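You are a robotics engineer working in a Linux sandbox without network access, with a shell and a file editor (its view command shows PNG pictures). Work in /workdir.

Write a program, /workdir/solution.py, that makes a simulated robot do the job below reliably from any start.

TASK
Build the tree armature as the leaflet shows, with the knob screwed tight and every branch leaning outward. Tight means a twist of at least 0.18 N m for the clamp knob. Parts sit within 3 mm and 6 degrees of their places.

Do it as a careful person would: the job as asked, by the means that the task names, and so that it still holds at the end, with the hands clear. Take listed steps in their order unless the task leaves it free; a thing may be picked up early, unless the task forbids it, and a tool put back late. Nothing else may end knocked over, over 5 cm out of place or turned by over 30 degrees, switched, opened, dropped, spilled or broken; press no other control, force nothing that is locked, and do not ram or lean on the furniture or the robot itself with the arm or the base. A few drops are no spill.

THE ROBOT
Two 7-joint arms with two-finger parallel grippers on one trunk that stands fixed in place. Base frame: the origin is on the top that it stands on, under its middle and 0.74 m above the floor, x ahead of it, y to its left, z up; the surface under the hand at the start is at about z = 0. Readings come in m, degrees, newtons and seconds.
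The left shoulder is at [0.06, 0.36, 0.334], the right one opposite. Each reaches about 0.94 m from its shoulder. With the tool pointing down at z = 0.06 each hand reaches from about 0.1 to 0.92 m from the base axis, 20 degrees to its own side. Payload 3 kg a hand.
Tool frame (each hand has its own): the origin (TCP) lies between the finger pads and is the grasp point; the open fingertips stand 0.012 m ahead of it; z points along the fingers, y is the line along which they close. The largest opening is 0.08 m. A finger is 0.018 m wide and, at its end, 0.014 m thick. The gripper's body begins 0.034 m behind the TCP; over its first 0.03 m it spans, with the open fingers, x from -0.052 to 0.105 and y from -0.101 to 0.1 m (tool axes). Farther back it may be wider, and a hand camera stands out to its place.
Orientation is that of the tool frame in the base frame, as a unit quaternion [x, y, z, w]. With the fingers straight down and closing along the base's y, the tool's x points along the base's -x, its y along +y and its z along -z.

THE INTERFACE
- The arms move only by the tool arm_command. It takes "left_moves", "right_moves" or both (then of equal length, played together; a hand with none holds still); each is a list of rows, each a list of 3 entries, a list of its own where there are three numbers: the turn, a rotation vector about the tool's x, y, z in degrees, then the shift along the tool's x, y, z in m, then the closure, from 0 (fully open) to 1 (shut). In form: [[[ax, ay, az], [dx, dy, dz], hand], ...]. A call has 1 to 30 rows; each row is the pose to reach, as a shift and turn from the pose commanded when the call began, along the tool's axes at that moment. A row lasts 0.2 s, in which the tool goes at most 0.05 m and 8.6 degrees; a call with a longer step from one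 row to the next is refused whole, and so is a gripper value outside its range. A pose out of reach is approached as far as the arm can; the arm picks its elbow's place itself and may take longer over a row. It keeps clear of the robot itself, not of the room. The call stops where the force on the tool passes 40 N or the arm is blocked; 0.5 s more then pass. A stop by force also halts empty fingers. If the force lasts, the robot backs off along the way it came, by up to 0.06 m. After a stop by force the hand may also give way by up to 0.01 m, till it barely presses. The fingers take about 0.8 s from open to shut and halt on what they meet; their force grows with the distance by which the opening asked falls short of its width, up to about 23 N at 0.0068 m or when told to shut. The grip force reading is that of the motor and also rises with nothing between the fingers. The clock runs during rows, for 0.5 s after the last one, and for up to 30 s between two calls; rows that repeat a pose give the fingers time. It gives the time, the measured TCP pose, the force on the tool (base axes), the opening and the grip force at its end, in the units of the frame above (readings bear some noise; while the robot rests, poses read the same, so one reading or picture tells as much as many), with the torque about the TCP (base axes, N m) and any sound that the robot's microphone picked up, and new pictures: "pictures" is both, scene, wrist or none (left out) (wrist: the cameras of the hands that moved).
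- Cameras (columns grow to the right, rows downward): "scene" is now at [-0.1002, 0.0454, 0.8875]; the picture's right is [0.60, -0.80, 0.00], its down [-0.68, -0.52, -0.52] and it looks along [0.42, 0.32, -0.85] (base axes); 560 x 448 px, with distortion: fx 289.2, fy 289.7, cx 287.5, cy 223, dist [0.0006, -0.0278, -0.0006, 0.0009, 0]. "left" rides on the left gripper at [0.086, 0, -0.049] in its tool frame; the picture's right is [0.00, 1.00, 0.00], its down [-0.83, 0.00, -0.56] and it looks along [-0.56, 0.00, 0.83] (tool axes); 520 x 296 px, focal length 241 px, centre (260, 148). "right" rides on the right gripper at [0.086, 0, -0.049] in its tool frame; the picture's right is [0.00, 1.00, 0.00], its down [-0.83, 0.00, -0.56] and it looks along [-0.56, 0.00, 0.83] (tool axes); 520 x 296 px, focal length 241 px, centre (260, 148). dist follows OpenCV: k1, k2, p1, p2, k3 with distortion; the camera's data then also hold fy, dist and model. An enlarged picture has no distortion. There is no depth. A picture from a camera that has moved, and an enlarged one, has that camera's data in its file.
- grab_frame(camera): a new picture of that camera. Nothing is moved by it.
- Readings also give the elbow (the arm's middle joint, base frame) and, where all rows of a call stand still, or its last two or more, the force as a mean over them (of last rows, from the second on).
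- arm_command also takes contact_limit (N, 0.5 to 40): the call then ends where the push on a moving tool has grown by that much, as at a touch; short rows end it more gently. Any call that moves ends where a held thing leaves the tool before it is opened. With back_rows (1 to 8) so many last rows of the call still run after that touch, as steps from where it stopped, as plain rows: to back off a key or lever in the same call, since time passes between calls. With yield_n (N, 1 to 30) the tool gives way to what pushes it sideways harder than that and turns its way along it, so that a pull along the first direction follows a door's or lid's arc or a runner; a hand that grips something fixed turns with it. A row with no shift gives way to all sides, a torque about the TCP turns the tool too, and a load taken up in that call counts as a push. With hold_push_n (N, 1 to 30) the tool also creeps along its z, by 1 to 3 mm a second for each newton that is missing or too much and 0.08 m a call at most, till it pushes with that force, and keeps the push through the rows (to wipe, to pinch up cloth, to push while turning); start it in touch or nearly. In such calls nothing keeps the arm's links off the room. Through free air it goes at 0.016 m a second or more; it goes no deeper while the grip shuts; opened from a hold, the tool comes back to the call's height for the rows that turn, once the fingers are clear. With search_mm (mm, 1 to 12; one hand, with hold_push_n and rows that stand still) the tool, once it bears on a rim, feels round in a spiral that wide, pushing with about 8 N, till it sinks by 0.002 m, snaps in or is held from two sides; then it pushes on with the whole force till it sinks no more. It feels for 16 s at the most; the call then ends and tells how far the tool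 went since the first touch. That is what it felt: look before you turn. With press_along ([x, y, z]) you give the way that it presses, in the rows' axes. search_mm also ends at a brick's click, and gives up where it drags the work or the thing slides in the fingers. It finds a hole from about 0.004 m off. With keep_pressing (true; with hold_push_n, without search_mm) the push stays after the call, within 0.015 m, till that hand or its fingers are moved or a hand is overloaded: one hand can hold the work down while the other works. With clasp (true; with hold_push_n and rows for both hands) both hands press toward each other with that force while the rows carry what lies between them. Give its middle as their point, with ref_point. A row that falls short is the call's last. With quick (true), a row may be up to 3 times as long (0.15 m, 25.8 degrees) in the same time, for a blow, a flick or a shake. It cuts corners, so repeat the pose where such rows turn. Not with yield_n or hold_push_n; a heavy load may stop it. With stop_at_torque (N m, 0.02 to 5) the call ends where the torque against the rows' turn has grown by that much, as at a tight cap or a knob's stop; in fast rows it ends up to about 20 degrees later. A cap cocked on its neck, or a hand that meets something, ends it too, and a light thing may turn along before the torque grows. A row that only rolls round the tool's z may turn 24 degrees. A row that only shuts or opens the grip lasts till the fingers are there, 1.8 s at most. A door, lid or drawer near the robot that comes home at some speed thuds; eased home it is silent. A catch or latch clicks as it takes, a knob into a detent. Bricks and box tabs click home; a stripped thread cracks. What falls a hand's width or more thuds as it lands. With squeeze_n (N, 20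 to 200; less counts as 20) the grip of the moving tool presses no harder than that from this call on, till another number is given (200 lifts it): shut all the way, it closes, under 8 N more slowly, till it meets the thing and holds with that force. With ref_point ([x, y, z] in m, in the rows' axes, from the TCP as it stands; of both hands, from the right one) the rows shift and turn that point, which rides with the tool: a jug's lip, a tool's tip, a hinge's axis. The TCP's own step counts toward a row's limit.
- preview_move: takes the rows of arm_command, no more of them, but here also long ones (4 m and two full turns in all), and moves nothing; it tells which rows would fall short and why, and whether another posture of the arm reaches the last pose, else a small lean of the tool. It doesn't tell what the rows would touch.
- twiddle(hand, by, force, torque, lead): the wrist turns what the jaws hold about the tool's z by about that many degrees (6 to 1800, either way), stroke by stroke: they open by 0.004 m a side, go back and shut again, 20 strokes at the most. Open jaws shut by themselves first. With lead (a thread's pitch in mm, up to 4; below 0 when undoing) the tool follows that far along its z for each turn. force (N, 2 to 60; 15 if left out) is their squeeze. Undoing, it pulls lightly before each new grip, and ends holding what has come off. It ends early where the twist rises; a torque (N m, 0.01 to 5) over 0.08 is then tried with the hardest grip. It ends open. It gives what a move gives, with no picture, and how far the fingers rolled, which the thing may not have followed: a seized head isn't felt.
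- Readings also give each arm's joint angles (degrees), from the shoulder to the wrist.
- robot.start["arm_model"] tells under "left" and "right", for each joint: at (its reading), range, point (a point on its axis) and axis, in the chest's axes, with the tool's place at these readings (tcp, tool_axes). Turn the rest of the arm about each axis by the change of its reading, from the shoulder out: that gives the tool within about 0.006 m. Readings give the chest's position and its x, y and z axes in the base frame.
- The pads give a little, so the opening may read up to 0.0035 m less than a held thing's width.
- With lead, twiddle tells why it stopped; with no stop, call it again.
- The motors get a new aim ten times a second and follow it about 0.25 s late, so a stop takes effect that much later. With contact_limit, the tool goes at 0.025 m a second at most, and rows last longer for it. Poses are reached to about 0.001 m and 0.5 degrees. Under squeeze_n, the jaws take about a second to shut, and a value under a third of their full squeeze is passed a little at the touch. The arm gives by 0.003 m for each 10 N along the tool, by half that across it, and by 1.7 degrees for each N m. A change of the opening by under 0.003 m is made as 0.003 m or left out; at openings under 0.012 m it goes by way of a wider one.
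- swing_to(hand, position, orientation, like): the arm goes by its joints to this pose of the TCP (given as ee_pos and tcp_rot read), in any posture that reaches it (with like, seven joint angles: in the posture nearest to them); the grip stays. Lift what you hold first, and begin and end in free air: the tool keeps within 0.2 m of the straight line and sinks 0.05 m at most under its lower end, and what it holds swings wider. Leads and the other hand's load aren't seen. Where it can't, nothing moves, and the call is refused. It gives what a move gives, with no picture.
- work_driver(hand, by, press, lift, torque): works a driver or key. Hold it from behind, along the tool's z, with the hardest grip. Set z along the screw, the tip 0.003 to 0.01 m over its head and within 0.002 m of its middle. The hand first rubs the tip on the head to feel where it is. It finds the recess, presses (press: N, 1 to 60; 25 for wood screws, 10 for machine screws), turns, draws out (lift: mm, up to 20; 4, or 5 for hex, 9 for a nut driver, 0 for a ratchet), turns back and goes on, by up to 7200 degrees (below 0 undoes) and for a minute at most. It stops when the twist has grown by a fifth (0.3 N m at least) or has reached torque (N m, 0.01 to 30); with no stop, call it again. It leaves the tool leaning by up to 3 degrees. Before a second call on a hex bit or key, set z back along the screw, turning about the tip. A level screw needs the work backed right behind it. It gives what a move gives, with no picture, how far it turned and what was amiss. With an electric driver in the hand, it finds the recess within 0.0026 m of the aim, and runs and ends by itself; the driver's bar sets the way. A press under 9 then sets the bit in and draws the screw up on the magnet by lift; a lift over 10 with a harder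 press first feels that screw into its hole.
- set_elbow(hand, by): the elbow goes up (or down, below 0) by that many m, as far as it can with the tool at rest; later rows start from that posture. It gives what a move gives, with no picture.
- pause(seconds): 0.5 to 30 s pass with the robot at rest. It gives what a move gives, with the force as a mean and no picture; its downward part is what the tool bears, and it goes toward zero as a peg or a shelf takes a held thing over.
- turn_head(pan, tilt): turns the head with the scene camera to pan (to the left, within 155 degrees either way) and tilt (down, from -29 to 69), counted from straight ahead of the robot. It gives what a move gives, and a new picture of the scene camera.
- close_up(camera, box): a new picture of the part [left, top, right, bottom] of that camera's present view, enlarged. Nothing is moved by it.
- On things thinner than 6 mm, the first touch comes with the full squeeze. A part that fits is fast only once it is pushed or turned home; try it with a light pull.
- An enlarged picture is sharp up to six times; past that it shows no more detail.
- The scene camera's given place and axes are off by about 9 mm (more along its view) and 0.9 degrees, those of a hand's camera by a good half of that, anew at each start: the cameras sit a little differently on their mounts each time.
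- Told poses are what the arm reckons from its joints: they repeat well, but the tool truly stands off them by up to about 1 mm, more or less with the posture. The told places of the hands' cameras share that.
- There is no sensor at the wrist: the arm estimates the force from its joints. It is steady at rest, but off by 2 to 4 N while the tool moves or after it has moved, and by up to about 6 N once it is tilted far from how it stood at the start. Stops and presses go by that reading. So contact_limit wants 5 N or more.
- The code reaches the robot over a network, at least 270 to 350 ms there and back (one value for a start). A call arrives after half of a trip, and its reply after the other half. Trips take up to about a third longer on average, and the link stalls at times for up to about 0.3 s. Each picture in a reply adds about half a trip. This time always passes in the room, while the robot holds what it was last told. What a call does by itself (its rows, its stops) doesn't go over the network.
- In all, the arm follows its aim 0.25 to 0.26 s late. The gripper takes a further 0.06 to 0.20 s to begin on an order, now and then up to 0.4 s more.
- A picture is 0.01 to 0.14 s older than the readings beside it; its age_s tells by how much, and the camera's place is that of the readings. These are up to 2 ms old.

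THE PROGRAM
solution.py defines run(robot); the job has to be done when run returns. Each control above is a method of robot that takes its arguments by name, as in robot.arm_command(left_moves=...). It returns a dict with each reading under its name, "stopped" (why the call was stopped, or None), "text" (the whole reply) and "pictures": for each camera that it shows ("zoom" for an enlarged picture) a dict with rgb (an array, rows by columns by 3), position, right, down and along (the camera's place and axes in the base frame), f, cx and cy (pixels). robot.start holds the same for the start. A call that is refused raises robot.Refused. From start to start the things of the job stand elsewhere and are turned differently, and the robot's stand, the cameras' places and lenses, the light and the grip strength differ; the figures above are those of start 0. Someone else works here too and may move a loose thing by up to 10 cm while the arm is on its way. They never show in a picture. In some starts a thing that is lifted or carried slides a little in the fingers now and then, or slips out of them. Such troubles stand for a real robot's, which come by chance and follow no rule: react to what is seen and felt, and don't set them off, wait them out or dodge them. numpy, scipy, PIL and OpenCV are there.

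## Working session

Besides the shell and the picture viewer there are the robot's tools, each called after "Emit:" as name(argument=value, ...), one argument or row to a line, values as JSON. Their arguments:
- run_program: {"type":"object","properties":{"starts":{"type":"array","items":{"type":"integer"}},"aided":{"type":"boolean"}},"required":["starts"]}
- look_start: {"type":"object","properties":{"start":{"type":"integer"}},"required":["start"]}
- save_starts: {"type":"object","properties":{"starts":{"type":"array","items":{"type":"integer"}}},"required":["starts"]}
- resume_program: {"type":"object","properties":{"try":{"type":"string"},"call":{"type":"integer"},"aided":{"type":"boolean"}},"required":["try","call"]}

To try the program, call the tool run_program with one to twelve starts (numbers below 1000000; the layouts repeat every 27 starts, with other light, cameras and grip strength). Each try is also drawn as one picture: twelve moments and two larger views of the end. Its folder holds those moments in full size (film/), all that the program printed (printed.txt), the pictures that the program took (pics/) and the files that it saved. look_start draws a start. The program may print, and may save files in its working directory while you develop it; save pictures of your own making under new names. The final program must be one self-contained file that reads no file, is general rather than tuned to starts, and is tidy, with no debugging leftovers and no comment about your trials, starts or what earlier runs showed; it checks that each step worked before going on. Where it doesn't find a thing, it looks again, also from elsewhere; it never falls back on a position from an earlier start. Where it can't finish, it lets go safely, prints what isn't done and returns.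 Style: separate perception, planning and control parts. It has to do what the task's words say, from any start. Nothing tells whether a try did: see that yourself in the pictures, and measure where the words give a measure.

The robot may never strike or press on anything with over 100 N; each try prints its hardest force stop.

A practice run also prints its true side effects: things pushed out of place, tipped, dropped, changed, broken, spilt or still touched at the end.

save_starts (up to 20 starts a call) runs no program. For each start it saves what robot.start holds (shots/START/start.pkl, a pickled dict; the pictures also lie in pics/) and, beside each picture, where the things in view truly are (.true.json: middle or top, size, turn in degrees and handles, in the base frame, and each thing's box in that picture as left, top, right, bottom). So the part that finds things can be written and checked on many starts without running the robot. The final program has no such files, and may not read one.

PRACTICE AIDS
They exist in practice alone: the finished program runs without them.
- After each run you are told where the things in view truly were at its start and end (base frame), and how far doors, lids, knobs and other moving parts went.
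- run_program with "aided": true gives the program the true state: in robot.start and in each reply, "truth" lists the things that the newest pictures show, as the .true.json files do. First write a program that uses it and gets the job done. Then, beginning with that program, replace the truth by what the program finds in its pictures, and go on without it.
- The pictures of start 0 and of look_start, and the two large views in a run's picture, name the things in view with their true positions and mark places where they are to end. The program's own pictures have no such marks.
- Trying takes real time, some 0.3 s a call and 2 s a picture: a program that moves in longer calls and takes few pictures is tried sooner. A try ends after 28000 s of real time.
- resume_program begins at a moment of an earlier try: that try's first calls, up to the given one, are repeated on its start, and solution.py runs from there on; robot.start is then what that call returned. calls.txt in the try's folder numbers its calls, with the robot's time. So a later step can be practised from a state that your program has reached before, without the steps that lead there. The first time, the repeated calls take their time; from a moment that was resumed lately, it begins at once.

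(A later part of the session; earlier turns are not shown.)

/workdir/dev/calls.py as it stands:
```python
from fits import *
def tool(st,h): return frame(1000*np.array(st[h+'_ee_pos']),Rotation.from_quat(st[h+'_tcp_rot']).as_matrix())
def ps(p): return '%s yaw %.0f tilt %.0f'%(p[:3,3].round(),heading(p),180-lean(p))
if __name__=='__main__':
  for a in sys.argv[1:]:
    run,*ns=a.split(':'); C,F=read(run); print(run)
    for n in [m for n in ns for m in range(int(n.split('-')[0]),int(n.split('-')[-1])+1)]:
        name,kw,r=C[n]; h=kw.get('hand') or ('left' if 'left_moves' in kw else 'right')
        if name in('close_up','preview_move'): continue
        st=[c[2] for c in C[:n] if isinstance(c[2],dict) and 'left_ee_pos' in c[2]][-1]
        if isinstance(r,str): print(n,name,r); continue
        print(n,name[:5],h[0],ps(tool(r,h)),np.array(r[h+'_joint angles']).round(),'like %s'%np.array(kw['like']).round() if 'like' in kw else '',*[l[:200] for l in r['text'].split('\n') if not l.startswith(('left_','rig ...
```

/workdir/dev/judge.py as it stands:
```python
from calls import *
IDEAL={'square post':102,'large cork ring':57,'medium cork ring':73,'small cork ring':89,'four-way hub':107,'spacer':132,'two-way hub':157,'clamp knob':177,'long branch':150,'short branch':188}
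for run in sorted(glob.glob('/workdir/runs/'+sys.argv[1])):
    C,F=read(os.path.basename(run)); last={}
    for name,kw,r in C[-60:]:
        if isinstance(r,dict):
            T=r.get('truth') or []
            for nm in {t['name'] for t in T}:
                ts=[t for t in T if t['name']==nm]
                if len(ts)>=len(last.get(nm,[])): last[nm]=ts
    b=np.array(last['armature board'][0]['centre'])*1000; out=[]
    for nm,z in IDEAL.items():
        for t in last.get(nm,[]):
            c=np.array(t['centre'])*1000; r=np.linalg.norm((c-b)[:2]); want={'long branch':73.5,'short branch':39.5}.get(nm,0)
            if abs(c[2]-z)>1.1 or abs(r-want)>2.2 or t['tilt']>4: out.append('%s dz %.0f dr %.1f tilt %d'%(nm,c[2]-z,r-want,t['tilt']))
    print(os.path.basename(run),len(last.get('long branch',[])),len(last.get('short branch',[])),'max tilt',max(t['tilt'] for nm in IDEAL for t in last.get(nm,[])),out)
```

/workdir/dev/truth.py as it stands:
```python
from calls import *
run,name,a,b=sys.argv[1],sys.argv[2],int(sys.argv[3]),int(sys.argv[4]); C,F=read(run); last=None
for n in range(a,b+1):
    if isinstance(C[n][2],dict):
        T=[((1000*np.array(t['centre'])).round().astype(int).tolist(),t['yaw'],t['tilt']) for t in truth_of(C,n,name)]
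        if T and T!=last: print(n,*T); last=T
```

Emit:
run_program(
  starts=[137,138,139,140,141,142,143,144,145,146,147,148],
  aided=true,
)

```text
start 137: the program ran to its end; ended at 1257 s after 565 calls; force stops 1, the hardest at 63 N; side effects: none; picture: runs/024_start137/film.png
truly, at the start (base frame, m): armature board middle [0.306, 0.286, 0.023], turned -85.0 degrees; square post middle [0.452, 0.382, 0.082], turned -88.0 degrees; large cork ring middle [0.148, 0.093, 0.008], turned -85.0 degrees; medium cork ring middle [0.311, -0.074, 0.008], turned -92.0 degrees; small cork ring middle [0.222, 0.123, 0.008], turned -78.0 degrees; four-way hub middle [0.394, 0.095, 0.01], turned -93.0 degrees; two-way hub middle [0.508, -0.028, 0.01], turned -90.0 degrees; long branch middle [0.476, 0.619, 0.055], turned 2.0 degrees; long branch middle [0.477, 0.581, 0.055], turned 2.0 degrees; long branch middle [0.478, 0.543, 0.055], turned 2.0 degrees; long branch middle [0.479, 0.505, 0.055], turned 2.0 degrees; short branch middle [0.464, 0.467, 0.043], turned 2.0 degrees; short branch middle [0.465, 0.429, 0.043], turned 2.0 degrees; armature leaflet middle [0.626, 0.274, 0.133], turned -90.0 degrees; branch holder middle [0.458, 0.499, 0.011], turned -88.0 degrees
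truly, at the end (base frame, m): armature board middle [0.414, 0.186, 0.023], turned -86.0 degrees; square post middle [0.414, 0.186, 0.102], turned 6.0 degrees; large cork ring middle [0.414, 0.185, 0.057], turned -174.0 degrees; medium cork ring middle [0.413, 0.186, 0.073], turned 6.0 degrees; small cork ring middle [0.414, 0.186, 0.089], turned 6.0 degrees; four-way hub middle [0.414, 0.186, 0.107], turned -84.0 degrees; spacer middle [0.414, 0.186, 0.132], turned -174.0 degrees; two-way hub middle [0.414, 0.186, 0.157], turned -84.0 degrees; long branch middle [0.34, 0.177, 0.15], turned -174.0 degrees; long branch middle [0.487, 0.194, 0.15], turned 6.0 degrees; long branch middle [0.406, 0.26, 0.15], turned 96.0 degrees; long branch middle [0.421, 0.113, 0.15], turned -84.0 degrees; short branch middle [0.41, 0.226, 0.188], turned 96.0 degrees; short branch middle [0.419, 0.147, 0.188], turned -84.0 degrees; clamp knob middle [0.414, 0.186, 0.177], turned 109.0 degrees; tall log middle [0.41, -0.405, 0.06], turned 180.0 degrees
Trying again: the post has slipped out of the left hand
Trying again: the long branch has slipped out of the left hand
Trying again: the left arm did not get through: stopped (left hand): the force on the tool passed its limit at 63 N (the readings are from after the stop); the commanded pose is now the measured one
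The armature is built.
clock 1257 wall 3374 calls 565

start 138: the program ran to its end; ended at 1374 s after 604 calls; force stops 1, the hardest at 40 N; side effects: none; picture: runs/024_start138/film.png
truly, at the start (base frame, m): armature board middle [0.304, 0.268, 0.023], turned -86.0 degrees; square post middle [0.393, 0.457, 0.082], turned -87.0 degrees; large cork ring middle [0.203, 0.069, 0.008], turned -97.0 degrees; medium cork ring middle [0.168, -0.02, 0.008], turned -77.0 degrees; small cork ring middle [0.276, 0.069, 0.008], turned -73.0 degrees; four-way hub middle [0.378, 0.077, 0.01], turned -94.0 degrees; spacer middle [0.327, 0.393, 0.015], turned -96.0 degrees; two-way hub middle [0.503, 0.005, 0.01], turned -81.0 degrees; long branch middle [0.411, 0.694, 0.055], turned 3.0 degrees; long branch middle [0.413, 0.657, 0.055], turned 3.0 degrees; long branch middle [0.415, 0.619, 0.055], turned 3.0 degrees; long branch middle [0.417, 0.581, 0.055], turned 3.0 degrees; short branch middle [0.402, 0.542, 0.043], turned 3.0 degrees; short branch middle [0.404, 0.504, 0.043], turned 3.0 degrees; clamp knob middle [0.292, 0.5, 0.01], turned -146.0 degrees; armature leaflet middle [0.594, 0.291, 0.133], turned -82.0 degrees
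truly, at the end (base frame, m): armature board middle [0.391, 0.168, 0.023], turned -87.0 degrees; square post middle [0.391, 0.168, 0.102], turned -87.0 degrees; large cork ring middle [0.392, 0.168, 0.057], turned -87.0 degrees; medium cork ring middle [0.391, 0.168, 0.073], turned 92.0 degrees; small cork ring middle [0.391, 0.168, 0.089], turned -88.0 degrees; four-way hub middle [0.391, 0.168, 0.107], turned 92.0 degrees; spacer middle [0.391, 0.168, 0.132], turned -177.0 degrees; two-way hub middle [0.391, 0.168, 0.157], turned -87.0 degrees; long branch middle [0.465, 0.171, 0.15], turned 2.0 degrees; long branch middle [0.388, 0.241, 0.15], turned 92.0 degrees; long branch middle [0.394, 0.094, 0.15], turned -88.0 degrees; long branch middle [0.318, 0.164, 0.15], turned -178.0 degrees; short branch middle [0.394, 0.128, 0.188], turned -87.0 degrees; short branch middle [0.389, 0.207, 0.188], turned 93.0 degrees; clamp knob middle [0.391, 0.168, 0.177], turned 124.0 degrees; tall log middle [0.41, -0.405, 0.06], turned 180.0 degrees
Trying again: the fingers did not get round the medium ring
Trying again: the two-way hub has slipped out of the right hand
Trying again: the short branch has slipped out of the left hand
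The armature is built.
clock 1374 wall 3784 calls 604

start 139: the program ran to its end; ended at 1525 s after 686 calls; force stops 0; side effects: none; picture: runs/024_start139/film.png
truly, at the start (base frame, m): armature board middle [0.364, 0.255, 0.023], turned -81.0 degrees; square post middle [0.393, 0.455, 0.082], turned -101.0 degrees; large cork ring middle [0.184, 0.103, 0.008], turned -103.0 degrees; medium cork ring middle [0.213, -0.056, 0.008], turned -112.0 degrees; small cork ring middle [0.143, 0.231, 0.008], turned -119.0 degrees; four-way hub middle [0.402, 0.084, 0.01], turned -95.0 degrees; spacer middle [0.37, 0.389, 0.015], turned -53.0 degrees; two-way hub middle [0.492, -0.047, 0.01], turned -101.0 degrees; long branch middle [0.468, 0.681, 0.055], turned -11.0 degrees; long branch middle [0.461, 0.644, 0.055], turned -11.0 degrees; long branch middle [0.454, 0.607, 0.055], turned -11.0 degrees; long branch middle [0.446, 0.569, 0.055], turned -11.0 degrees; short branch middle [0.423, 0.535, 0.043], turned -11.0 degrees; short branch middle [0.415, 0.498, 0.043], turned -11.0 degrees; branch holder middle [0.424, 0.568, 0.011], turned -101.0 degrees; armature leaflet middle [0.607, 0.239, 0.133], turned -92.0 degrees
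truly, at the end (base frame, m): armature board middle [0.383, 0.135, 0.023], turned -82.0 degrees; square post middle [0.383, 0.135, 0.102], turned -172.0 degrees; large cork ring middle [0.383, 0.135, 0.057], turned -82.0 degrees; medium cork ring middle [0.383, 0.135, 0.073], turned -83.0 degrees; small cork ring middle [0.383, 0.135, 0.089], turned -83.0 degrees; four-way hub middle [0.383, 0.135, 0.107], turned -173.0 degrees; spacer middle [0.383, 0.135, 0.132], turned -173.0 degrees; two-way hub middle [0.383, 0.135, 0.157], turned -82.0 degrees; long branch middle [0.456, 0.144, 0.15], turned 7.0 degrees; long branch middle [0.374, 0.208, 0.15], turned 97.0 degrees; long branch middle [0.392, 0.062, 0.15], turned -83.0 degrees; long branch middle [0.31, 0.126, 0.15], turned -173.0 degrees; short branch middle [0.378, 0.175, 0.188], turned 98.0 degrees; short branch middle [0.389, 0.096, 0.188], turned -82.0 degrees; clamp knob middle [0.383, 0.135, 0.177], turned 175.0 degrees; tall log middle [0.41, -0.405, 0.06], turned 180.0 degrees
Trying again: the four-way hub has slipped out of the left hand
Trying again: the four-way hub has slipped out of the left hand
Trying again: the spacer has slipped out of the left hand
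Trying again: the spacer has slipped out of the left hand
Trying again: the long branch has slipped out of the left hand
The armature is built.
clock 1524 wall 4173 calls 686

start 140: the program ran to its end; ended at 1240 s after 573 calls; force stops 0; side effects: none; picture: runs/024_start140/film.png
truly, at the start (base frame, m): armature board middle [0.355, 0.363, 0.023], turned -81.0 degrees; square post middle [0.378, 0.528, 0.082], turned -102.0 degrees; large cork ring middle [0.293, 0.146, 0.008], turned -81.0 degrees; medium cork ring middle [0.236, 0.058, 0.008], turned -125.0 degrees; small cork ring middle [0.302, 0.223, 0.008], turned -107.0 degrees; four-way hub middle [0.398, 0.192, 0.01], turned -94.0 degrees; two-way hub middle [0.371, 0.057, 0.01], turned -90.0 degrees; long branch middle [0.455, 0.753, 0.055], turned -12.0 degrees; long branch middle [0.448, 0.716, 0.055], turned -12.0 degrees; long branch middle [0.44, 0.679, 0.055], turned -12.0 degrees; long branch middle [0.432, 0.641, 0.055], turned -12.0 degrees; short branch middle [0.408, 0.607, 0.043], turned -12.0 degrees; short branch middle [0.401, 0.57, 0.043], turned -12.0 degrees; clamp knob middle [0.306, 0.61, 0.01], turned 155.0 degrees; branch holder middle [0.409, 0.64, 0.011], turned -102.0 degrees; armature leaflet middle [0.613, 0.341, 0.133], turned -89.0 degrees
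truly, at the end (base frame, m): armature board middle [0.403, 0.279, 0.023], turned -84.0 degrees; square post middle [0.403, 0.279, 0.102], turned 96.0 degrees; large cork ring middle [0.403, 0.279, 0.057], turned -85.0 degrees; medium cork ring middle [0.403, 0.279, 0.073], turned -85.0 degrees; small cork ring middle [0.403, 0.279, 0.089], turned -85.0 degrees; four-way hub middle [0.403, 0.279, 0.107], turned 5.0 degrees; spacer middle [0.403, 0.279, 0.132], turned -174.0 degrees; two-way hub middle [0.403, 0.279, 0.157], turned -84.0 degrees; long branch middle [0.476, 0.285, 0.15], turned 5.0 degrees; long branch middle [0.397, 0.352, 0.15], turned 95.0 degrees; long branch middle [0.409, 0.205, 0.15], turned -85.0 degrees; long branch middle [0.329, 0.273, 0.15], turned -175.0 degrees; short branch middle [0.399, 0.318, 0.188], turned 96.0 degrees; short branch middle [0.407, 0.239, 0.188], turned -84.0 degrees; clamp knob middle [0.403, 0.279, 0.177], turned 115.0 degrees; tall log middle [0.41, -0.305, 0.06], turned 180.0 degrees
Trying again: the grip missed the board
Trying again: the spacer has slipped out of the left hand
Trying again: the long branch has slipped out of the left hand
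The armature is built.
clock 1240 wall 3330 calls 573

start 141: the program ran to its end; ended at 1478 s after 651 calls; force stops 0; side effects: none; picture: runs/024_start141/film.png
truly, at the start (base frame, m): armature board middle [0.355, 0.277, 0.023], turned -102.0 degrees; square post middle [0.375, 0.455, 0.082], turned -109.0 degrees; large cork ring middle [0.178, 0.027, 0.008], turned -100.0 degrees; medium cork ring middle [0.276, -0.022, 0.008], turned -57.0 degrees; small cork ring middle [0.235, 0.096, 0.008], turned -93.0 degrees; four-way hub middle [0.438, 0.096, 0.01], turned -78.0 degrees; spacer middle [0.296, 0.44, 0.015], turned -102.0 degrees; two-way hub middle [0.401, -0.05, 0.01], turned -112.0 degrees; long branch middle [0.48, 0.668, 0.055], turned -19.0 degrees; long branch middle [0.468, 0.632, 0.055], turned -19.0 degrees; long branch middle [0.455, 0.596, 0.055], turned -19.0 degrees; long branch middle [0.443, 0.56, 0.055], turned -19.0 degrees; short branch middle [0.415, 0.53, 0.043], turned -19.0 degrees; short branch middle [0.403, 0.494, 0.043], turned -19.0 degrees; clamp knob middle [0.297, 0.543, 0.01], turned -149.0 degrees; branch holder middle [0.42, 0.562, 0.011], turned -109.0 degrees
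truly, at the end (base frame, m): armature board middle [0.404, 0.241, 0.023], turned -105.0 degrees; square post middle [0.404, 0.241, 0.102], turned 75.0 degrees; large cork ring middle [0.404, 0.241, 0.057], turned 166.0 degrees; medium cork ring middle [0.404, 0.241, 0.073], turned 166.0 degrees; small cork ring middle [0.404, 0.241, 0.089], turned -105.0 degrees; four-way hub middle [0.404, 0.241, 0.107], turned 165.0 degrees; spacer middle [0.404, 0.241, 0.132], turned -105.0 degrees; two-way hub middle [0.404, 0.241, 0.157], turned -105.0 degrees; long branch middle [0.475, 0.221, 0.15], turned -15.0 degrees; long branch middle [0.424, 0.312, 0.15], turned 75.0 degrees; long branch middle [0.385, 0.17, 0.15], turned -105.0 degrees; long branch middle [0.333, 0.261, 0.15], turned 165.0 degrees; short branch middle [0.415, 0.279, 0.188], turned 75.0 degrees; short branch middle [0.394, 0.202, 0.188], turned -105.0 degrees; clamp knob middle [0.404, 0.241, 0.177], turned 153.0 degrees; tall log middle [0.41, -0.405, 0.06], turned 180.0 degrees
Trying again: the grip missed the four-way hub
Trying again: the four-way hub has slipped out of the right hand
Trying again: the four-way hub has slipped out of the right hand
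Trying again: the post has slipped out of the left hand
Trying again: the medium ring has slipped out of the left hand
Trying again: the long branch has slipped out of the left hand
The armature is built.
clock 1478 wall 3749 calls 651

start 142: the program ran to its end; ended at 1278 s after 559 calls; force stops 0; side effects: none; picture: runs/024_start142/film.png
truly, at the start (base frame, m): armature board middle [0.293, 0.273, 0.023], turned -84.0 degrees; square post middle [0.457, 0.387, 0.082], turned -88.0 degrees; large cork ring middle [0.182, 0.051, 0.008], turned -114.0 degrees; medium cork ring middle [0.332, 0.026, 0.008], turned -86.0 degrees; small cork ring middle [0.23, 0.133, 0.008], turned -120.0 degrees; four-way hub middle [0.442, 0.096, 0.01], turned -79.0 degrees; spacer middle [0.268, 0.397, 0.015], turned -77.0 degrees; two-way hub middle [0.414, -0.062, 0.01], turned -103.0 degrees; long branch middle [0.48, 0.624, 0.055], turned 2.0 degrees; long branch middle [0.482, 0.586, 0.055], turned 2.0 degrees; long branch middle [0.483, 0.548, 0.055], turned 2.0 degrees; long branch middle [0.484, 0.51, 0.055], turned 2.0 degrees; short branch middle [0.468, 0.472, 0.043], turned 2.0 degrees; short branch middle [0.469, 0.434, 0.043], turned 2.0 degrees; branch holder middle [0.462, 0.504, 0.011], turned -88.0 degrees; armature leaflet middle [0.62, 0.272, 0.133], turned -89.0 degrees
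truly, at the end (base frame, m): armature board middle [0.403, 0.195, 0.023], turned -84.0 degrees; square post middle [0.403, 0.195, 0.102], turned 96.0 degrees; large cork ring middle [0.403, 0.195, 0.057], turned -86.0 degrees; medium cork ring middle [0.403, 0.195, 0.073], turned 94.0 degrees; small cork ring middle [0.403, 0.195, 0.089], turned -85.0 degrees; four-way hub middle [0.403, 0.195, 0.107], turned -176.0 degrees; spacer middle [0.403, 0.195, 0.132], turned -84.0 degrees; two-way hub middle [0.403, 0.195, 0.157], turned -84.0 degrees; long branch middle [0.477, 0.2, 0.15], turned 4.0 degrees; long branch middle [0.398, 0.268, 0.15], turned 94.0 degrees; long branch middle [0.409, 0.121, 0.15], turned -86.0 degrees; long branch middle [0.33, 0.189, 0.15], turned -176.0 degrees; short branch middle [0.399, 0.235, 0.188], turned 96.0 degrees; short branch middle [0.408, 0.155, 0.188], turned -84.0 degrees; clamp knob middle [0.403, 0.195, 0.177], turned 94.0 degrees; tall log middle [0.41, -0.405, 0.06], turned 180.0 degrees
Trying again: the large ring has slipped out of the left hand
Trying again: the long branch has slipped out of the left hand
The armature is built.
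clock 1278 wall 3658 calls 559

start 143: the program ran to its end; ended at 1264 s after 539 calls; force stops 0; side effects: none; picture: runs/024_start143/film.png
truly, at the start (base frame, m): armature board middle [0.335, 0.255, 0.023], turned -83.0 degrees; square post middle [0.358, 0.407, 0.082], turned -102.0 degrees; large cork ring middle [0.278, 0.043, 0.008], turned -88.0 degrees; medium cork ring middle [0.188, -0.022, 0.008], turned -63.0 degrees; small cork ring middle [0.147, 0.188, 0.008], turned -88.0 degrees; four-way hub middle [0.404, 0.083, 0.01], turned -81.0 degrees; spacer middle [0.294, 0.41, 0.015], turned -76.0 degrees; two-way hub middle [0.371, -0.08, 0.01], turned -90.0 degrees; long branch middle [0.439, 0.631, 0.055], turned -12.0 degrees; long branch middle [0.431, 0.594, 0.055], turned -12.0 degrees; long branch middle [0.423, 0.557, 0.055], turned -12.0 degrees; long branch middle [0.414, 0.52, 0.055], turned -12.0 degrees; short branch middle [0.39, 0.486, 0.043], turned -12.0 degrees; short branch middle [0.382, 0.449, 0.043], turned -12.0 degrees; branch holder middle [0.391, 0.519, 0.011], turned -102.0 degrees; armature leaflet middle [0.613, 0.196, 0.133], turned -91.0 degrees
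truly, at the end (base frame, m): armature board middle [0.406, 0.245, 0.023], turned -83.0 degrees; square post middle [0.406, 0.245, 0.102], turned -173.0 degrees; large cork ring middle [0.406, 0.245, 0.057], turned 96.0 degrees; medium cork ring middle [0.406, 0.245, 0.073], turned -84.0 degrees; small cork ring middle [0.406, 0.245, 0.089], turned -84.0 degrees; four-way hub middle [0.406, 0.245, 0.107], turned -174.0 degrees; spacer middle [0.406, 0.245, 0.132], turned -84.0 degrees; two-way hub middle [0.406, 0.245, 0.157], turned -84.0 degrees; long branch middle [0.479, 0.252, 0.15], turned 6.0 degrees; long branch middle [0.399, 0.319, 0.15], turned 96.0 degrees; long branch middle [0.413, 0.172, 0.15], turned -84.0 degrees; long branch middle [0.332, 0.238, 0.15], turned -174.0 degrees; short branch middle [0.402, 0.285, 0.188], turned 96.0 degrees; short branch middle [0.41, 0.206, 0.188], turned -84.0 degrees; clamp knob middle [0.406, 0.245, 0.177], turned 119.0 degrees; tall log middle [0.41, -0.405, 0.06], turned 180.0 degrees
Trying again: the post has slipped out of the left hand
Trying again: the post has slipped out of the left hand
Trying again: the long branch has slipped out of the left hand
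The armature is built.
clock 1264 wall 3450 calls 539

start 144: the program ran to its end; ended at 1249 s after 560 calls; force stops 0; side effects: none; picture: runs/024_start144/film.png
truly, at the start (base frame, m): armature board middle [0.353, 0.274, 0.023], turned -92.0 degrees; square post middle [0.408, 0.43, 0.082], turned -89.0 degrees; large cork ring middle [0.181, 0.117, 0.008], turned -118.0 degrees; medium cork ring middle [0.177, -0.069, 0.008], turned -98.0 degrees; small cork ring middle [0.276, 0.123, 0.008], turned -103.0 degrees; four-way hub middle [0.387, 0.09, 0.01], turned -109.0 degrees; spacer middle [0.337, 0.396, 0.015], turned -116.0 degrees; two-way hub middle [0.481, -0.052, 0.01], turned -116.0 degrees; long branch middle [0.436, 0.666, 0.055], turned 1.0 degrees; long branch middle [0.437, 0.628, 0.055], turned 1.0 degrees; long branch middle [0.437, 0.59, 0.055], turned 1.0 degrees; long branch middle [0.437, 0.552, 0.055], turned 1.0 degrees; short branch middle [0.421, 0.514, 0.043], turned 1.0 degrees; short branch middle [0.421, 0.476, 0.043], turned 1.0 degrees; armature leaflet middle [0.617, 0.248, 0.133], turned -90.0 degrees; branch holder middle [0.415, 0.546, 0.011], turned -89.0 degrees
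truly, at the end (base frame, m): armature board middle [0.413, 0.255, 0.023], turned -92.0 degrees; square post middle [0.413, 0.255, 0.102], turned -92.0 degrees; large cork ring middle [0.413, 0.255, 0.057], turned -92.0 degrees; medium cork ring middle [0.413, 0.255, 0.073], turned 178.0 degrees; small cork ring middle [0.413, 0.255, 0.089], turned 178.0 degrees; four-way hub middle [0.413, 0.255, 0.107], turned -92.0 degrees; spacer middle [0.413, 0.255, 0.132], turned -3.0 degrees; two-way hub middle [0.413, 0.255, 0.157], turned -92.0 degrees; long branch middle [0.487, 0.253, 0.15], turned -2.0 degrees; long branch middle [0.416, 0.329, 0.15], turned 88.0 degrees; long branch middle [0.411, 0.181, 0.15], turned -92.0 degrees; long branch middle [0.339, 0.258, 0.15], turned 178.0 degrees; short branch middle [0.415, 0.295, 0.188], turned 88.0 degrees; short branch middle [0.412, 0.215, 0.188], turned -92.0 degrees; clamp knob middle [0.413, 0.255, 0.177], turned 106.0 degrees; tall log middle [0.41, -0.405, 0.06], turned 180.0 degrees
Trying again: the fingers did not get round the large ring
Trying again: the spacer has slipped out of the left hand
Trying again: the short branch has slipped out of the left hand
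The armature is built.
clock 1249 wall 3332 calls 560

start 145: the program ran to its end; ended at 1160 s after 517 calls; force stops 0; side effects: none; picture: runs/024_start145/film.png
truly, at the start (base frame, m): armature board middle [0.369, 0.259, 0.023], turned -93.0 degrees; square post middle [0.359, 0.42, 0.082], turned -98.0 degrees; large cork ring middle [0.185, 0.06, 0.008], turned -71.0 degrees; medium cork ring middle [0.246, -0.022, 0.008], turned -91.0 degrees; small cork ring middle [0.188, 0.141, 0.008], turned -100.0 degrees; four-way hub middle [0.396, 0.095, 0.01], turned -97.0 degrees; spacer middle [0.282, 0.448, 0.015], turned -60.0 degrees; two-way hub middle [0.4, -0.03, 0.01], turned -70.0 degrees; long branch middle [0.422, 0.649, 0.055], turned -8.0 degrees; long branch middle [0.417, 0.612, 0.055], turned -8.0 degrees; long branch middle [0.412, 0.574, 0.055], turned -8.0 degrees; long branch middle [0.406, 0.536, 0.055], turned -8.0 degrees; short branch middle [0.384, 0.501, 0.043], turned -8.0 degrees; short branch middle [0.379, 0.463, 0.043], turned -8.0 degrees; clamp knob middle [0.272, 0.5, 0.01], turned 174.0 degrees; armature leaflet middle [0.602, 0.243, 0.133], turned -85.0 degrees
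truly, at the end (base frame, m): armature board middle [0.388, 0.139, 0.023], turned -93.0 degrees; square post middle [0.388, 0.14, 0.102], turned -93.0 degrees; large cork ring middle [0.387, 0.14, 0.057], turned -4.0 degrees; medium cork ring middle [0.387, 0.14, 0.073], turned -94.0 degrees; small cork ring middle [0.387, 0.14, 0.089], turned -94.0 degrees; four-way hub middle [0.387, 0.14, 0.107], turned 86.0 degrees; spacer middle [0.387, 0.14, 0.132], turned 177.0 degrees; two-way hub middle [0.387, 0.14, 0.157], turned -93.0 degrees; long branch middle [0.461, 0.135, 0.15], turned -4.0 degrees; long branch middle [0.392, 0.213, 0.15], turned 86.0 degrees; long branch middle [0.383, 0.066, 0.15], turned -94.0 degrees; long branch middle [0.314, 0.145, 0.15], turned 176.0 degrees; short branch middle [0.389, 0.179, 0.188], turned 87.0 degrees; short branch middle [0.385, 0.1, 0.188], turned -93.0 degrees; clamp knob middle [0.388, 0.14, 0.177], turned 179.0 degrees; tall log middle [0.41, -0.405, 0.06], turned 180.0 degrees
Trying again: the small ring has slipped out of the right hand
Trying again: the short branch has slipped out of the left hand
The armature is built.
clock 1159 wall 3328 calls 517

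start 146: the program ran to its end; ended at 1140 s after 510 calls; force stops 0; side effects: none; picture: runs/024_start146/film.png
truly, at the start (base frame, m): armature board middle [0.344, 0.264, 0.023], turned -83.0 degrees; square post middle [0.376, 0.457, 0.082], turned -107.0 degrees; large cork ring middle [0.176, 0.025, 0.008], turned -87.0 degrees; medium cork ring middle [0.266, 0.005, 0.008], turned -111.0 degrees; small cork ring middle [0.205, 0.208, 0.008], turned -60.0 degrees; four-way hub middle [0.386, 0.076, 0.01], turned -79.0 degrees; spacer middle [0.269, 0.42, 0.015], turned -123.0 degrees; two-way hub middle [0.379, -0.078, 0.01], turned -87.0 degrees; long branch middle [0.476, 0.673, 0.055], turned -17.0 degrees; long branch middle [0.464, 0.637, 0.055], turned -17.0 degrees; long branch middle [0.453, 0.601, 0.055], turned -17.0 degrees; long branch middle [0.442, 0.564, 0.055], turned -17.0 degrees; short branch middle [0.414, 0.533, 0.043], turned -17.0 degrees; short branch middle [0.403, 0.497, 0.043], turned -17.0 degrees; clamp knob middle [0.271, 0.48, 0.01], turned 166.0 degrees; armature leaflet middle [0.594, 0.151, 0.133], turned -98.0 degrees
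truly, at the end (base frame, m): armature board middle [0.365, 0.184, 0.023], turned -83.0 degrees; square post middle [0.365, 0.184, 0.102], turned -83.0 degrees; large cork ring middle [0.366, 0.184, 0.057], turned -82.0 degrees; medium cork ring middle [0.366, 0.184, 0.073], turned -83.0 degrees; small cork ring middle [0.365, 0.184, 0.089], turned 8.0 degrees; four-way hub middle [0.365, 0.184, 0.107], turned -83.0 degrees; spacer middle [0.365, 0.184, 0.132], turned -173.0 degrees; two-way hub middle [0.365, 0.184, 0.157], turned -83.0 degrees; long branch middle [0.438, 0.193, 0.15], turned 7.0 degrees; long branch middle [0.357, 0.257, 0.15], turned 97.0 degrees; long branch middle [0.375, 0.111, 0.15], turned -83.0 degrees; long branch middle [0.292, 0.174, 0.15], turned -173.0 degrees; short branch middle [0.361, 0.224, 0.188], turned 97.0 degrees; short branch middle [0.37, 0.145, 0.188], turned -84.0 degrees; clamp knob middle [0.365, 0.184, 0.177], turned 62.0 degrees; tall log middle [0.41, -0.405, 0.06], turned 180.0 degrees
Trying again: the grip missed the board
Trying again: the spacer has slipped out of the left hand
Trying again: the short branch has slipped out of the left hand
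The armature is built.
clock 1140 wall 2986 calls 510

start 147: the program ran to its end; ended at 1964 s after 782 calls; force stops 0; side effects: none; picture: runs/024_start147/film.png
truly, at the start (base frame, m): armature board middle [0.331, 0.371, 0.023], turned -101.0 degrees; square post middle [0.435, 0.523, 0.082], turned -76.0 degrees; large cork ring middle [0.178, 0.185, 0.008], turned -92.0 degrees; medium cork ring middle [0.168, 0.061, 0.008], turned -115.0 degrees; small cork ring middle [0.272, 0.204, 0.008], turned -77.0 degrees; four-way hub middle [0.386, 0.171, 0.01], turned -94.0 degrees; two-way hub middle [0.47, 0.077, 0.01], turned -91.0 degrees; long branch middle [0.409, 0.759, 0.055], turned 14.0 degrees; long branch middle [0.418, 0.722, 0.055], turned 14.0 degrees; long branch middle [0.427, 0.685, 0.055], turned 14.0 degrees; long branch middle [0.436, 0.648, 0.055], turned 14.0 degrees; short branch middle [0.429, 0.608, 0.043], turned 14.0 degrees; short branch middle [0.438, 0.571, 0.043], turned 14.0 degrees; armature leaflet middle [0.611, 0.352, 0.133], turned -89.0 degrees; branch holder middle [0.416, 0.637, 0.011], turned -76.0 degrees; short log middle [0.38, -0.145, 0.025], turned -100.0 degrees
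truly, at the end (base frame, m): armature board middle [0.35, 0.111, 0.023], turned -101.0 degrees; square post middle [0.35, 0.111, 0.102], turned -101.0 degrees; large cork ring middle [0.35, 0.111, 0.057], turned -12.0 degrees; medium cork ring middle [0.35, 0.112, 0.073], turned -102.0 degrees; small cork ring middle [0.35, 0.111, 0.089], turned -102.0 degrees; four-way hub middle [0.35, 0.111, 0.107], turned -102.0 degrees; spacer middle [0.35, 0.112, 0.132], turned 78.0 degrees; two-way hub middle [0.35, 0.112, 0.157], turned -102.0 degrees; long branch middle [0.422, 0.096, 0.15], turned -12.0 degrees; long branch middle [0.366, 0.183, 0.15], turned 78.0 degrees; long branch middle [0.335, 0.039, 0.15], turned -102.0 degrees; long branch middle [0.278, 0.127, 0.15], turned 168.0 degrees; short branch middle [0.359, 0.151, 0.188], turned 78.0 degrees; short branch middle [0.343, 0.072, 0.188], turned -102.0 degrees; clamp knob middle [0.35, 0.111, 0.177], turned 40.0 degrees; tall log middle [0.41, -0.305, 0.06], turned 180.0 degrees
Trying again: the post has slipped out of the left hand
Trying again: the post has slipped out of the right hand
Trying again: the large ring has slipped out of the right hand
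Trying again: the long branch has slipped out of the left hand
Trying again: the long branch has slipped out of the left hand
Trying again: the short branch has slipped out of the left hand
The armature is built.
clock 1964 wall 5210 calls 782

start 148: the program ran to its end; ended at 1207 s after 544 calls; force stops 0; side effects: none; picture: runs/024_start148/film.png
truly, at the start (base frame, m): armature board middle [0.352, 0.28, 0.023], turned -88.0 degrees; square post middle [0.395, 0.413, 0.082], turned -92.0 degrees; large cork ring middle [0.288, 0.045, 0.008], turned -85.0 degrees; medium cork ring middle [0.309, -0.051, 0.008], turned -101.0 degrees; small cork ring middle [0.281, 0.143, 0.008], turned -121.0 degrees; four-way hub middle [0.404, 0.08, 0.01], turned -79.0 degrees; two-way hub middle [0.374, -0.047, 0.01], turned -102.0 degrees; long branch middle [0.433, 0.648, 0.055], turned -2.0 degrees; long branch middle [0.432, 0.61, 0.055], turned -2.0 degrees; long branch middle [0.431, 0.572, 0.055], turned -2.0 degrees; long branch middle [0.43, 0.534, 0.055], turned -2.0 degrees; short branch middle [0.412, 0.497, 0.043], turned -2.0 degrees; short branch middle [0.41, 0.459, 0.043], turned -2.0 degrees; armature leaflet middle [0.622, 0.2, 0.133], turned -91.0 degrees; branch holder middle [0.407, 0.529, 0.011], turned -92.0 degrees
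truly, at the end (base frame, m): armature board middle [0.422, 0.242, 0.023], turned -88.0 degrees; square post middle [0.422, 0.242, 0.102], turned -88.0 degrees; large cork ring middle [0.422, 0.242, 0.057], turned 3.0 degrees; medium cork ring middle [0.422, 0.242, 0.073], turned -178.0 degrees; small cork ring middle [0.422, 0.242, 0.089], turned 91.0 degrees; four-way hub middle [0.422, 0.242, 0.107], turned -88.0 degrees; spacer middle [0.422, 0.242, 0.132], turned -89.0 degrees; two-way hub middle [0.422, 0.242, 0.157], turned -89.0 degrees; long branch middle [0.496, 0.244, 0.15], turned 2.0 degrees; long branch middle [0.42, 0.316, 0.15], turned 92.0 degrees; long branch middle [0.424, 0.168, 0.15], turned -88.0 degrees; long branch middle [0.348, 0.24, 0.15], turned -178.0 degrees; short branch middle [0.421, 0.282, 0.188], turned 91.0 degrees; short branch middle [0.423, 0.202, 0.188], turned -89.0 degrees; clamp knob middle [0.422, 0.242, 0.177], turned 93.0 degrees; tall log middle [0.41, -0.405, 0.06], turned 180.0 degrees
Trying again: the grip missed the two-way hub
Trying again: the knob has slipped out of the left hand
Trying again: the long branch has slipped out of the left hand
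The armature is built.
clock 1207 wall 3380 calls 544
```

```bash
cd /workdir/dev; python judge.py '024_*'; grep -n "STOPPED" ../runs/024_start*/trace.txt | grep -v "twiddle\|left the tool" | cut -c1-200; n=$(grep -n "63 N" ../runs/024_start137/trace.txt | head -1 | cut -d: -f1); sed -n "$((n-25)),$((n+14))p" ../runs/024_start137/trace.txt | cut -c1-220
```

```text
024_start137 4 2 max tilt 3 []
024_start138 4 2 max tilt 3 []
024_start139 4 2 max tilt 3 []
024_start140 4 2 max tilt 180 ['spacer dz 0 dr 0.0 tilt 180']
024_start141 4 2 max tilt 3 []
024_start142 4 2 max tilt 3 []
024_start143 4 2 max tilt 3 []
024_start144 4 2 max tilt 3 []
024_start145 4 2 max tilt 3 []
024_start146 4 2 max tilt 3 []
024_start147 4 2 max tilt 3 []
024_start148 4 2 max tilt 3 []
../runs/024_start137/trace.txt:182:405 994s STOPPED swing_to stopped (left hand): the force on the tool passed its limit at 63 N (the readings are from after the stop); the commanded pose is now the m
348 867s STOPPED twiddle the twist at the wrist rose to the torque asked for
348 867s   screw True at [414.7 184.5 187.2] F [3.3 1.3 0.4] w 45.3 the twist at the wrist rose to the torque asked for
350 869s   fit  board 0.95/95 [-0.1  0.2 -0.9  0.  -0.  -0.3] at [412.9 186.4  -0.9] 
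351 869s   fit  post 0.87/348 [ 0.  -0.4 -0.1 -0.  -0.   1.7] at [412.8 186.7  24.2] 
351 869s   fit  knob 0.82/80 [-0.1 -0.  -0.3 -0.1 -0.2 -0.1] at [414.3 184.9 165.9] 
351 869s TIGHT [ -0.1  -0.  141.7]
353 874s   elbow [ 27.8  21.8  33.4  95.1 -10.8  67.4 -48.8]
362 886s   fit  holder 0.89/598 [ 0.2 -0.1 -1.2  0.  -0.1 -0. ] at [458.  498.3  -1.2] 
363 886s   fit  long branch 0.99/92 [-0.2 -0.1 -0.1 -0.  -0.  -0.1] at [445.6 618.    3.6] 
365 895s   feel err [ 0.2  0.1 -0.1 -0.1  0.2 -0.1] at [498.9 619.5  88.9] F [ 0.   0.6 -0.6] w 18.3 
365 895s REACH long branch left tilt 12 yaw -179 cost 1.8 [-26.7  18.3  -1.5 140.3  28.5  12.3 -54. ]
366 897s   grip True at [499.  619.5  89. ] F [ 0.   1.3 -0.5] w 9.5 20.2
368 900s INJECTED DROP ('long branch', 'side') [487.4 623.9 141.6]
371 905s TROUBLE order the long branch has slipped out of the left hand
378 914s FIND [] missing ['long branch']
383 922s FIND [] missing ['long branch']
388 932s RECOVER long branch 3 [530.4 612.1  16.9] lean 102 ['0.82/412 [530. 612.  17.]', '0.82/430 [530. 612.  17.]', '0.82/430 [530. 612.  17.]', '0.81/411 [530. 612.  17.]'] 21s
388 932s FIND [] missing []
388 932s FIND [] missing []
394 964s   fit  long branch 0.85/172 [-0.2 -1.4  0.2 -0.5  0.3  0.8] at [473.2 611.6  29.5] 
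394 964s   verified long branch True [530.6 611.9  15.9] lean 102
396 979s   feel err [ 0.3  0.1 -0.1  0.  -0.   0.1] at [571.8 613.5  16. ] F [1.7 0.7 0. ] w 22.0 
396 979s REACH long branch left tilt 13 yaw -179 cost 1.3 [-23.9  39.1  -1.1 111.   -9.6  41.8 -16.8]
397 981s   grip True at [571.8 613.5  16.1] F [1.7 0.8 0. ] w 8.8 20.4
399 985s   no direct swing left [-23.3  11.2  -0.9 103.5  -6.9  77.  -21.7] [-93.8  75.2 102.3 147.1  26.1  30.7 -71. ] [  0.   77.3 167.  226.3 248.8 242.7 203.5 134.   50.2   0. ]
405 994s STOPPED swing_to stopped (left hand): the force on the tool passed its limit at 63 N (the readings are from after the stop); the commanded pose is now the measured one
405 994s TROUBLE hop the left arm did not get through: stopped (left hand): the force on the tool passed its limit at 63 N (the readings are from after the stop); the commanded pose is now the measured one
406 996s   glide err [-1.6 -0.7  0.2  0.1  0.1 -0. ]
407 998s   elbow [-69.8  -8.8  69.9 113.1  20.6  37.9 -59.9]
407 998s   no direct swing left [-69.8  -8.8  69.9 113.1  20.6  37.9 -59.9] [  51.4    5.7    9.6  121.5  -37.3  138.2 -179. ] [9.2 0.  0.  0.  0.  0.  0.  0.  0.  0. ]
413 1007s   swing [  31.2   -0.4   19.6  117.7  -27.7  121.5 -159.1] [14.9, -0.6, 35.9, 117.8, -27.5, 121.3, -159.1]
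416 1012s   glide err [ 0.   0.5  0.6  0.  -0.2 -0. ]
418 1012s   fit  post 0.00/0 [-0.  0.  0. -0. -0.  0.] at [412.8 186.7  24.2] FAILED
418 1012s   fit  four-way hub 0.00/0 [ 0. -0. -0. -0.  0. -0.] at [413.8 186.   95.8] FAILED
419 1012s   fit held long branch 0.92/93 [ 0.5 -0.2 -1.8  0.1  0.4 -1.7] at [361.7 178.4 146.5] 
421 1018s   feel err [-4.3 -1.6 -0.   0.1  0.  -0.1] at [321.8 167.2 185.3] F [ 6.8  4.3 -0.8] w 8.8 stopped in row 12 (left hand): the force on the tool changed
421 1018s INSERT long branch True ((0, 0),) tilt 91 [ 0.4  0.1  0.6 -0.   0.1 -0.1]
426 1024s   fit  post 0.96/45 [-0.1 -0.   0.1  1.5 -1.3  0.3] at [413.1 187.2  24.3] 
426 1024s   fit  long branch 0.98/45 [-0.3 -0.2  0.2  0.7  0.1  2. ] at [370.1 180.2  98. ] 
426 1024s MOUNTED long branch wall 2789
```

```bash
cd /workdir/dev; python calls.py 024_start137:397-415; grep -n "40 N\|force on the tool passed" ../runs/024_start138/trace.txt ../runs/024_start138/calls.txt | head -3 | cut -c1-200; grep -n -i "spacer" ../runs/024_start140/trace.txt | cut -c1-200; python truth.py 024_start140 spacer 200 330
```

```text
024_start137
397 arm_c l [572. 614.  16.] yaw -180 tilt 13 [-24.  39.  -1. 111. -10.  42. -17.] 
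398 arm_c l [572. 614.  96.] yaw -180 tilt 13 [-24.  29.  -1. 113.  -9.  49. -18.] 
399 arm_c l [571. 613. 324.] yaw -180 tilt 13 [-23.  11.  -1. 104.  -7.  77. -22.] 
400 swing l [571. 614. 339.] yaw -179 tilt 12 [-23.  10.  -1. 104.  -7.  77. -22.] like [-23.  10.  -1. 104.  -7.  77. -22.]
401 swing l [600. 548. 340.] yaw 168 tilt 4 [-32.   6.  14. 109.  -1.  69. -30.] like [-35.   6.  16. 109.  -1.  69. -30.]
402 swing l [634. 487. 353.] yaw 157 tilt 7 [-43.   5.  30. 111.   4.  61. -38.] like [-47.   5.  34. 111.   4.  62. -38.]
403 swing l [658. 381. 565.] yaw 139 tilt 31 [-60. -17.  52. 106.  10.  54. -47.] like [-59. -17.  51. 106.  10.  54. -46.]
404 swing l [690. 299. 561.] yaw 125 tilt 37 [-67. -18.  66. 105.  12.  45. -52.] like [-70. -20.  68. 105.  15.  46. -55.]
405 swing l [700. 323. 470.] yaw 125 tilt 34 [-70.  -9.  70. 113.  21.  38. -60.] like [-82.  16.  85. 120.  21.  38. -63.] stopped (left hand): the force on the tool passed its limit at 63 N (the readings are from after the stop); the commanded pose is now the measured one
406 arm_c l [700. 321. 470.] yaw 125 tilt 33 [-70.  -9.  70. 113.  21.  38. -60.] 
407 set_e l [700. 321. 470.] yaw 125 tilt 34 [-70.  -9.  70. 113.  21.  38. -60.]  left hand out of reach, approached as far as the arm can: row 1
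408 swing l [704. 266. 583.] yaw 117 tilt 45 [-67. -18.  68. 105.  16.  37. -57.] like [-70. -20.  70. 105.  21.  38. -60.]
409 swing l [636. 180. 554.] yaw 91 tilt 30 [-52. -20.  62. 105.  12.  55. -80.] like [-50. -19.  60. 106.  11.  55. -80.]
410 swing l [550. 172. 362.] yaw 61 tilt 5 [-26.  -4.  47. 116.   1.  71. -99.] like [ -29.   -4.   50.  116.    1.   71. -100.]
411 swing l [471. 151. 356.] yaw 29 tilt 24 [ -11.   -4.   42.  116.   -8.   88. -120.] like [  -9.   -4.   40.  116.   -8.   88. -119.]
412 swing l [405. 154. 365.] yaw 5 tilt 44 [  10.   -2.   31.  116.  -18.  105. -139.] like [  11.   -2.   30.  117.  -18.  105. -139.]
413 swing l [354. 162. 388.] yaw -8 tilt 64 [  15.   -1.   36.  118.  -28.  121. -159.] like [  31.   -0.   20.  118.  -28.  121. -159.]
414 swing l [312. 162. 401.] yaw 7 tilt 91 [  50.    6.   11.  122.  -37.  138. -179.] like [  51.    6.   10.  122.  -37.  138. -179.]
../runs/024_start138/trace.txt:263:527 1236s   feel err [-0.3  0.1  0.1 -0.1  0.1  0.1] at [223.4 635.   14.5] F [1.7 0.3 1.2] w 21.6 stopped in row 18 (left hand): the force on the tool passed 
1:0 0s PLAN [('long branch', 'side'), ('spacer', 'hover')]
5:43 64s FIND [('leaflet', array([617., 341.])), ('holder', array([410., 642.])), ('large rin', array([294., 146.])), ('medium ri', array([236.,  58.])), ('small rin', array([302., 223.])), ('four-way
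105:253 490s   fit  spacer 0.95/119 [ 1.5 -2.4  0.8  0.  -0.  -7.8] at [218.2 530.2   0.8] 
107:255 499s REACH spacer left tilt 30 yaw -180 cost 2.3 [-39.4  10.9  -1.6 165.5 -36.9  32.7  -4.7]
112:263 510s INJECTED DROP ('spacer', 'hover') [437.8 281.9 244.7]
114:266 515s TROUBLE order the spacer has slipped out of the left hand
116:272 522s FIND [] missing ['spacer']
117:277 529s FIND [] missing ['spacer']
118:282 539s RECOVER spacer 3 [477.1 515.7  17.8] lean 1 ['0.84/196 [479. 517.  18.]', '0.83/254 [477. 516.  18.]', '0.78/254 [477. 516.  19.]', '0.77/195 [477. 516.  21.]'] 21s
121:288 565s   fit  spacer 0.98/119 [-0.3  0.1  0.8  0.   0.  -0.4] at [477.2 515.6   0.8] 
122:288 565s   verified spacer True [477.2 515.6  15.8] lean 0
124:290 576s REACH spacer left tilt 15 yaw -41 cost 4.2 [-29.   23.8  11.8 143.5  57.3   9.9  64.2]
128:299 588s   fit held spacer 0.96/90 [ 0.  -0.2 -0.5 -0.1  0.2  0.1] at [421.7 282.2 229.5] 
130:301 596s INSERT spacer True ((0, 0),) tilt 15 [ 0.2 -0.2  0.   0.1 -0.1  0.1]
133:305 600s   fit  spacer 0.99/94 [-0.4 -0.2 -0.  -0.3  0.4  0.3] at [404.1 279.1 118.2] 
134:305 600s MOUNTED spacer wall 1327
214 ([217, 530, 15], -90.0, 0)
257 ([217, 529, 95], -90.0, 0)
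258 ([277, 594, 319], -90.0, 0)
259 ([437, 282, 319], -84.0, 0)
261 ([437, 282, 244], -84.0, 0)
272 ([477, 515, 15], -41.0, 180)
292 ([477, 515, 95], -41.0, 180)
293 ([477, 515, 319], -62.0, 180)
294 ([420, 282, 319], -174.0, 179)
295 ([420, 282, 319], -173.0, 179)
296 ([421, 282, 243], -173.0, 179)
300 ([402, 280, 242], -173.0, 180)
301 ([402, 279, 142], -173.0, 180)
302 ([403, 279, 132], -173.0, 180)
328 ([403, 279, 132], -174.0, 180)
```

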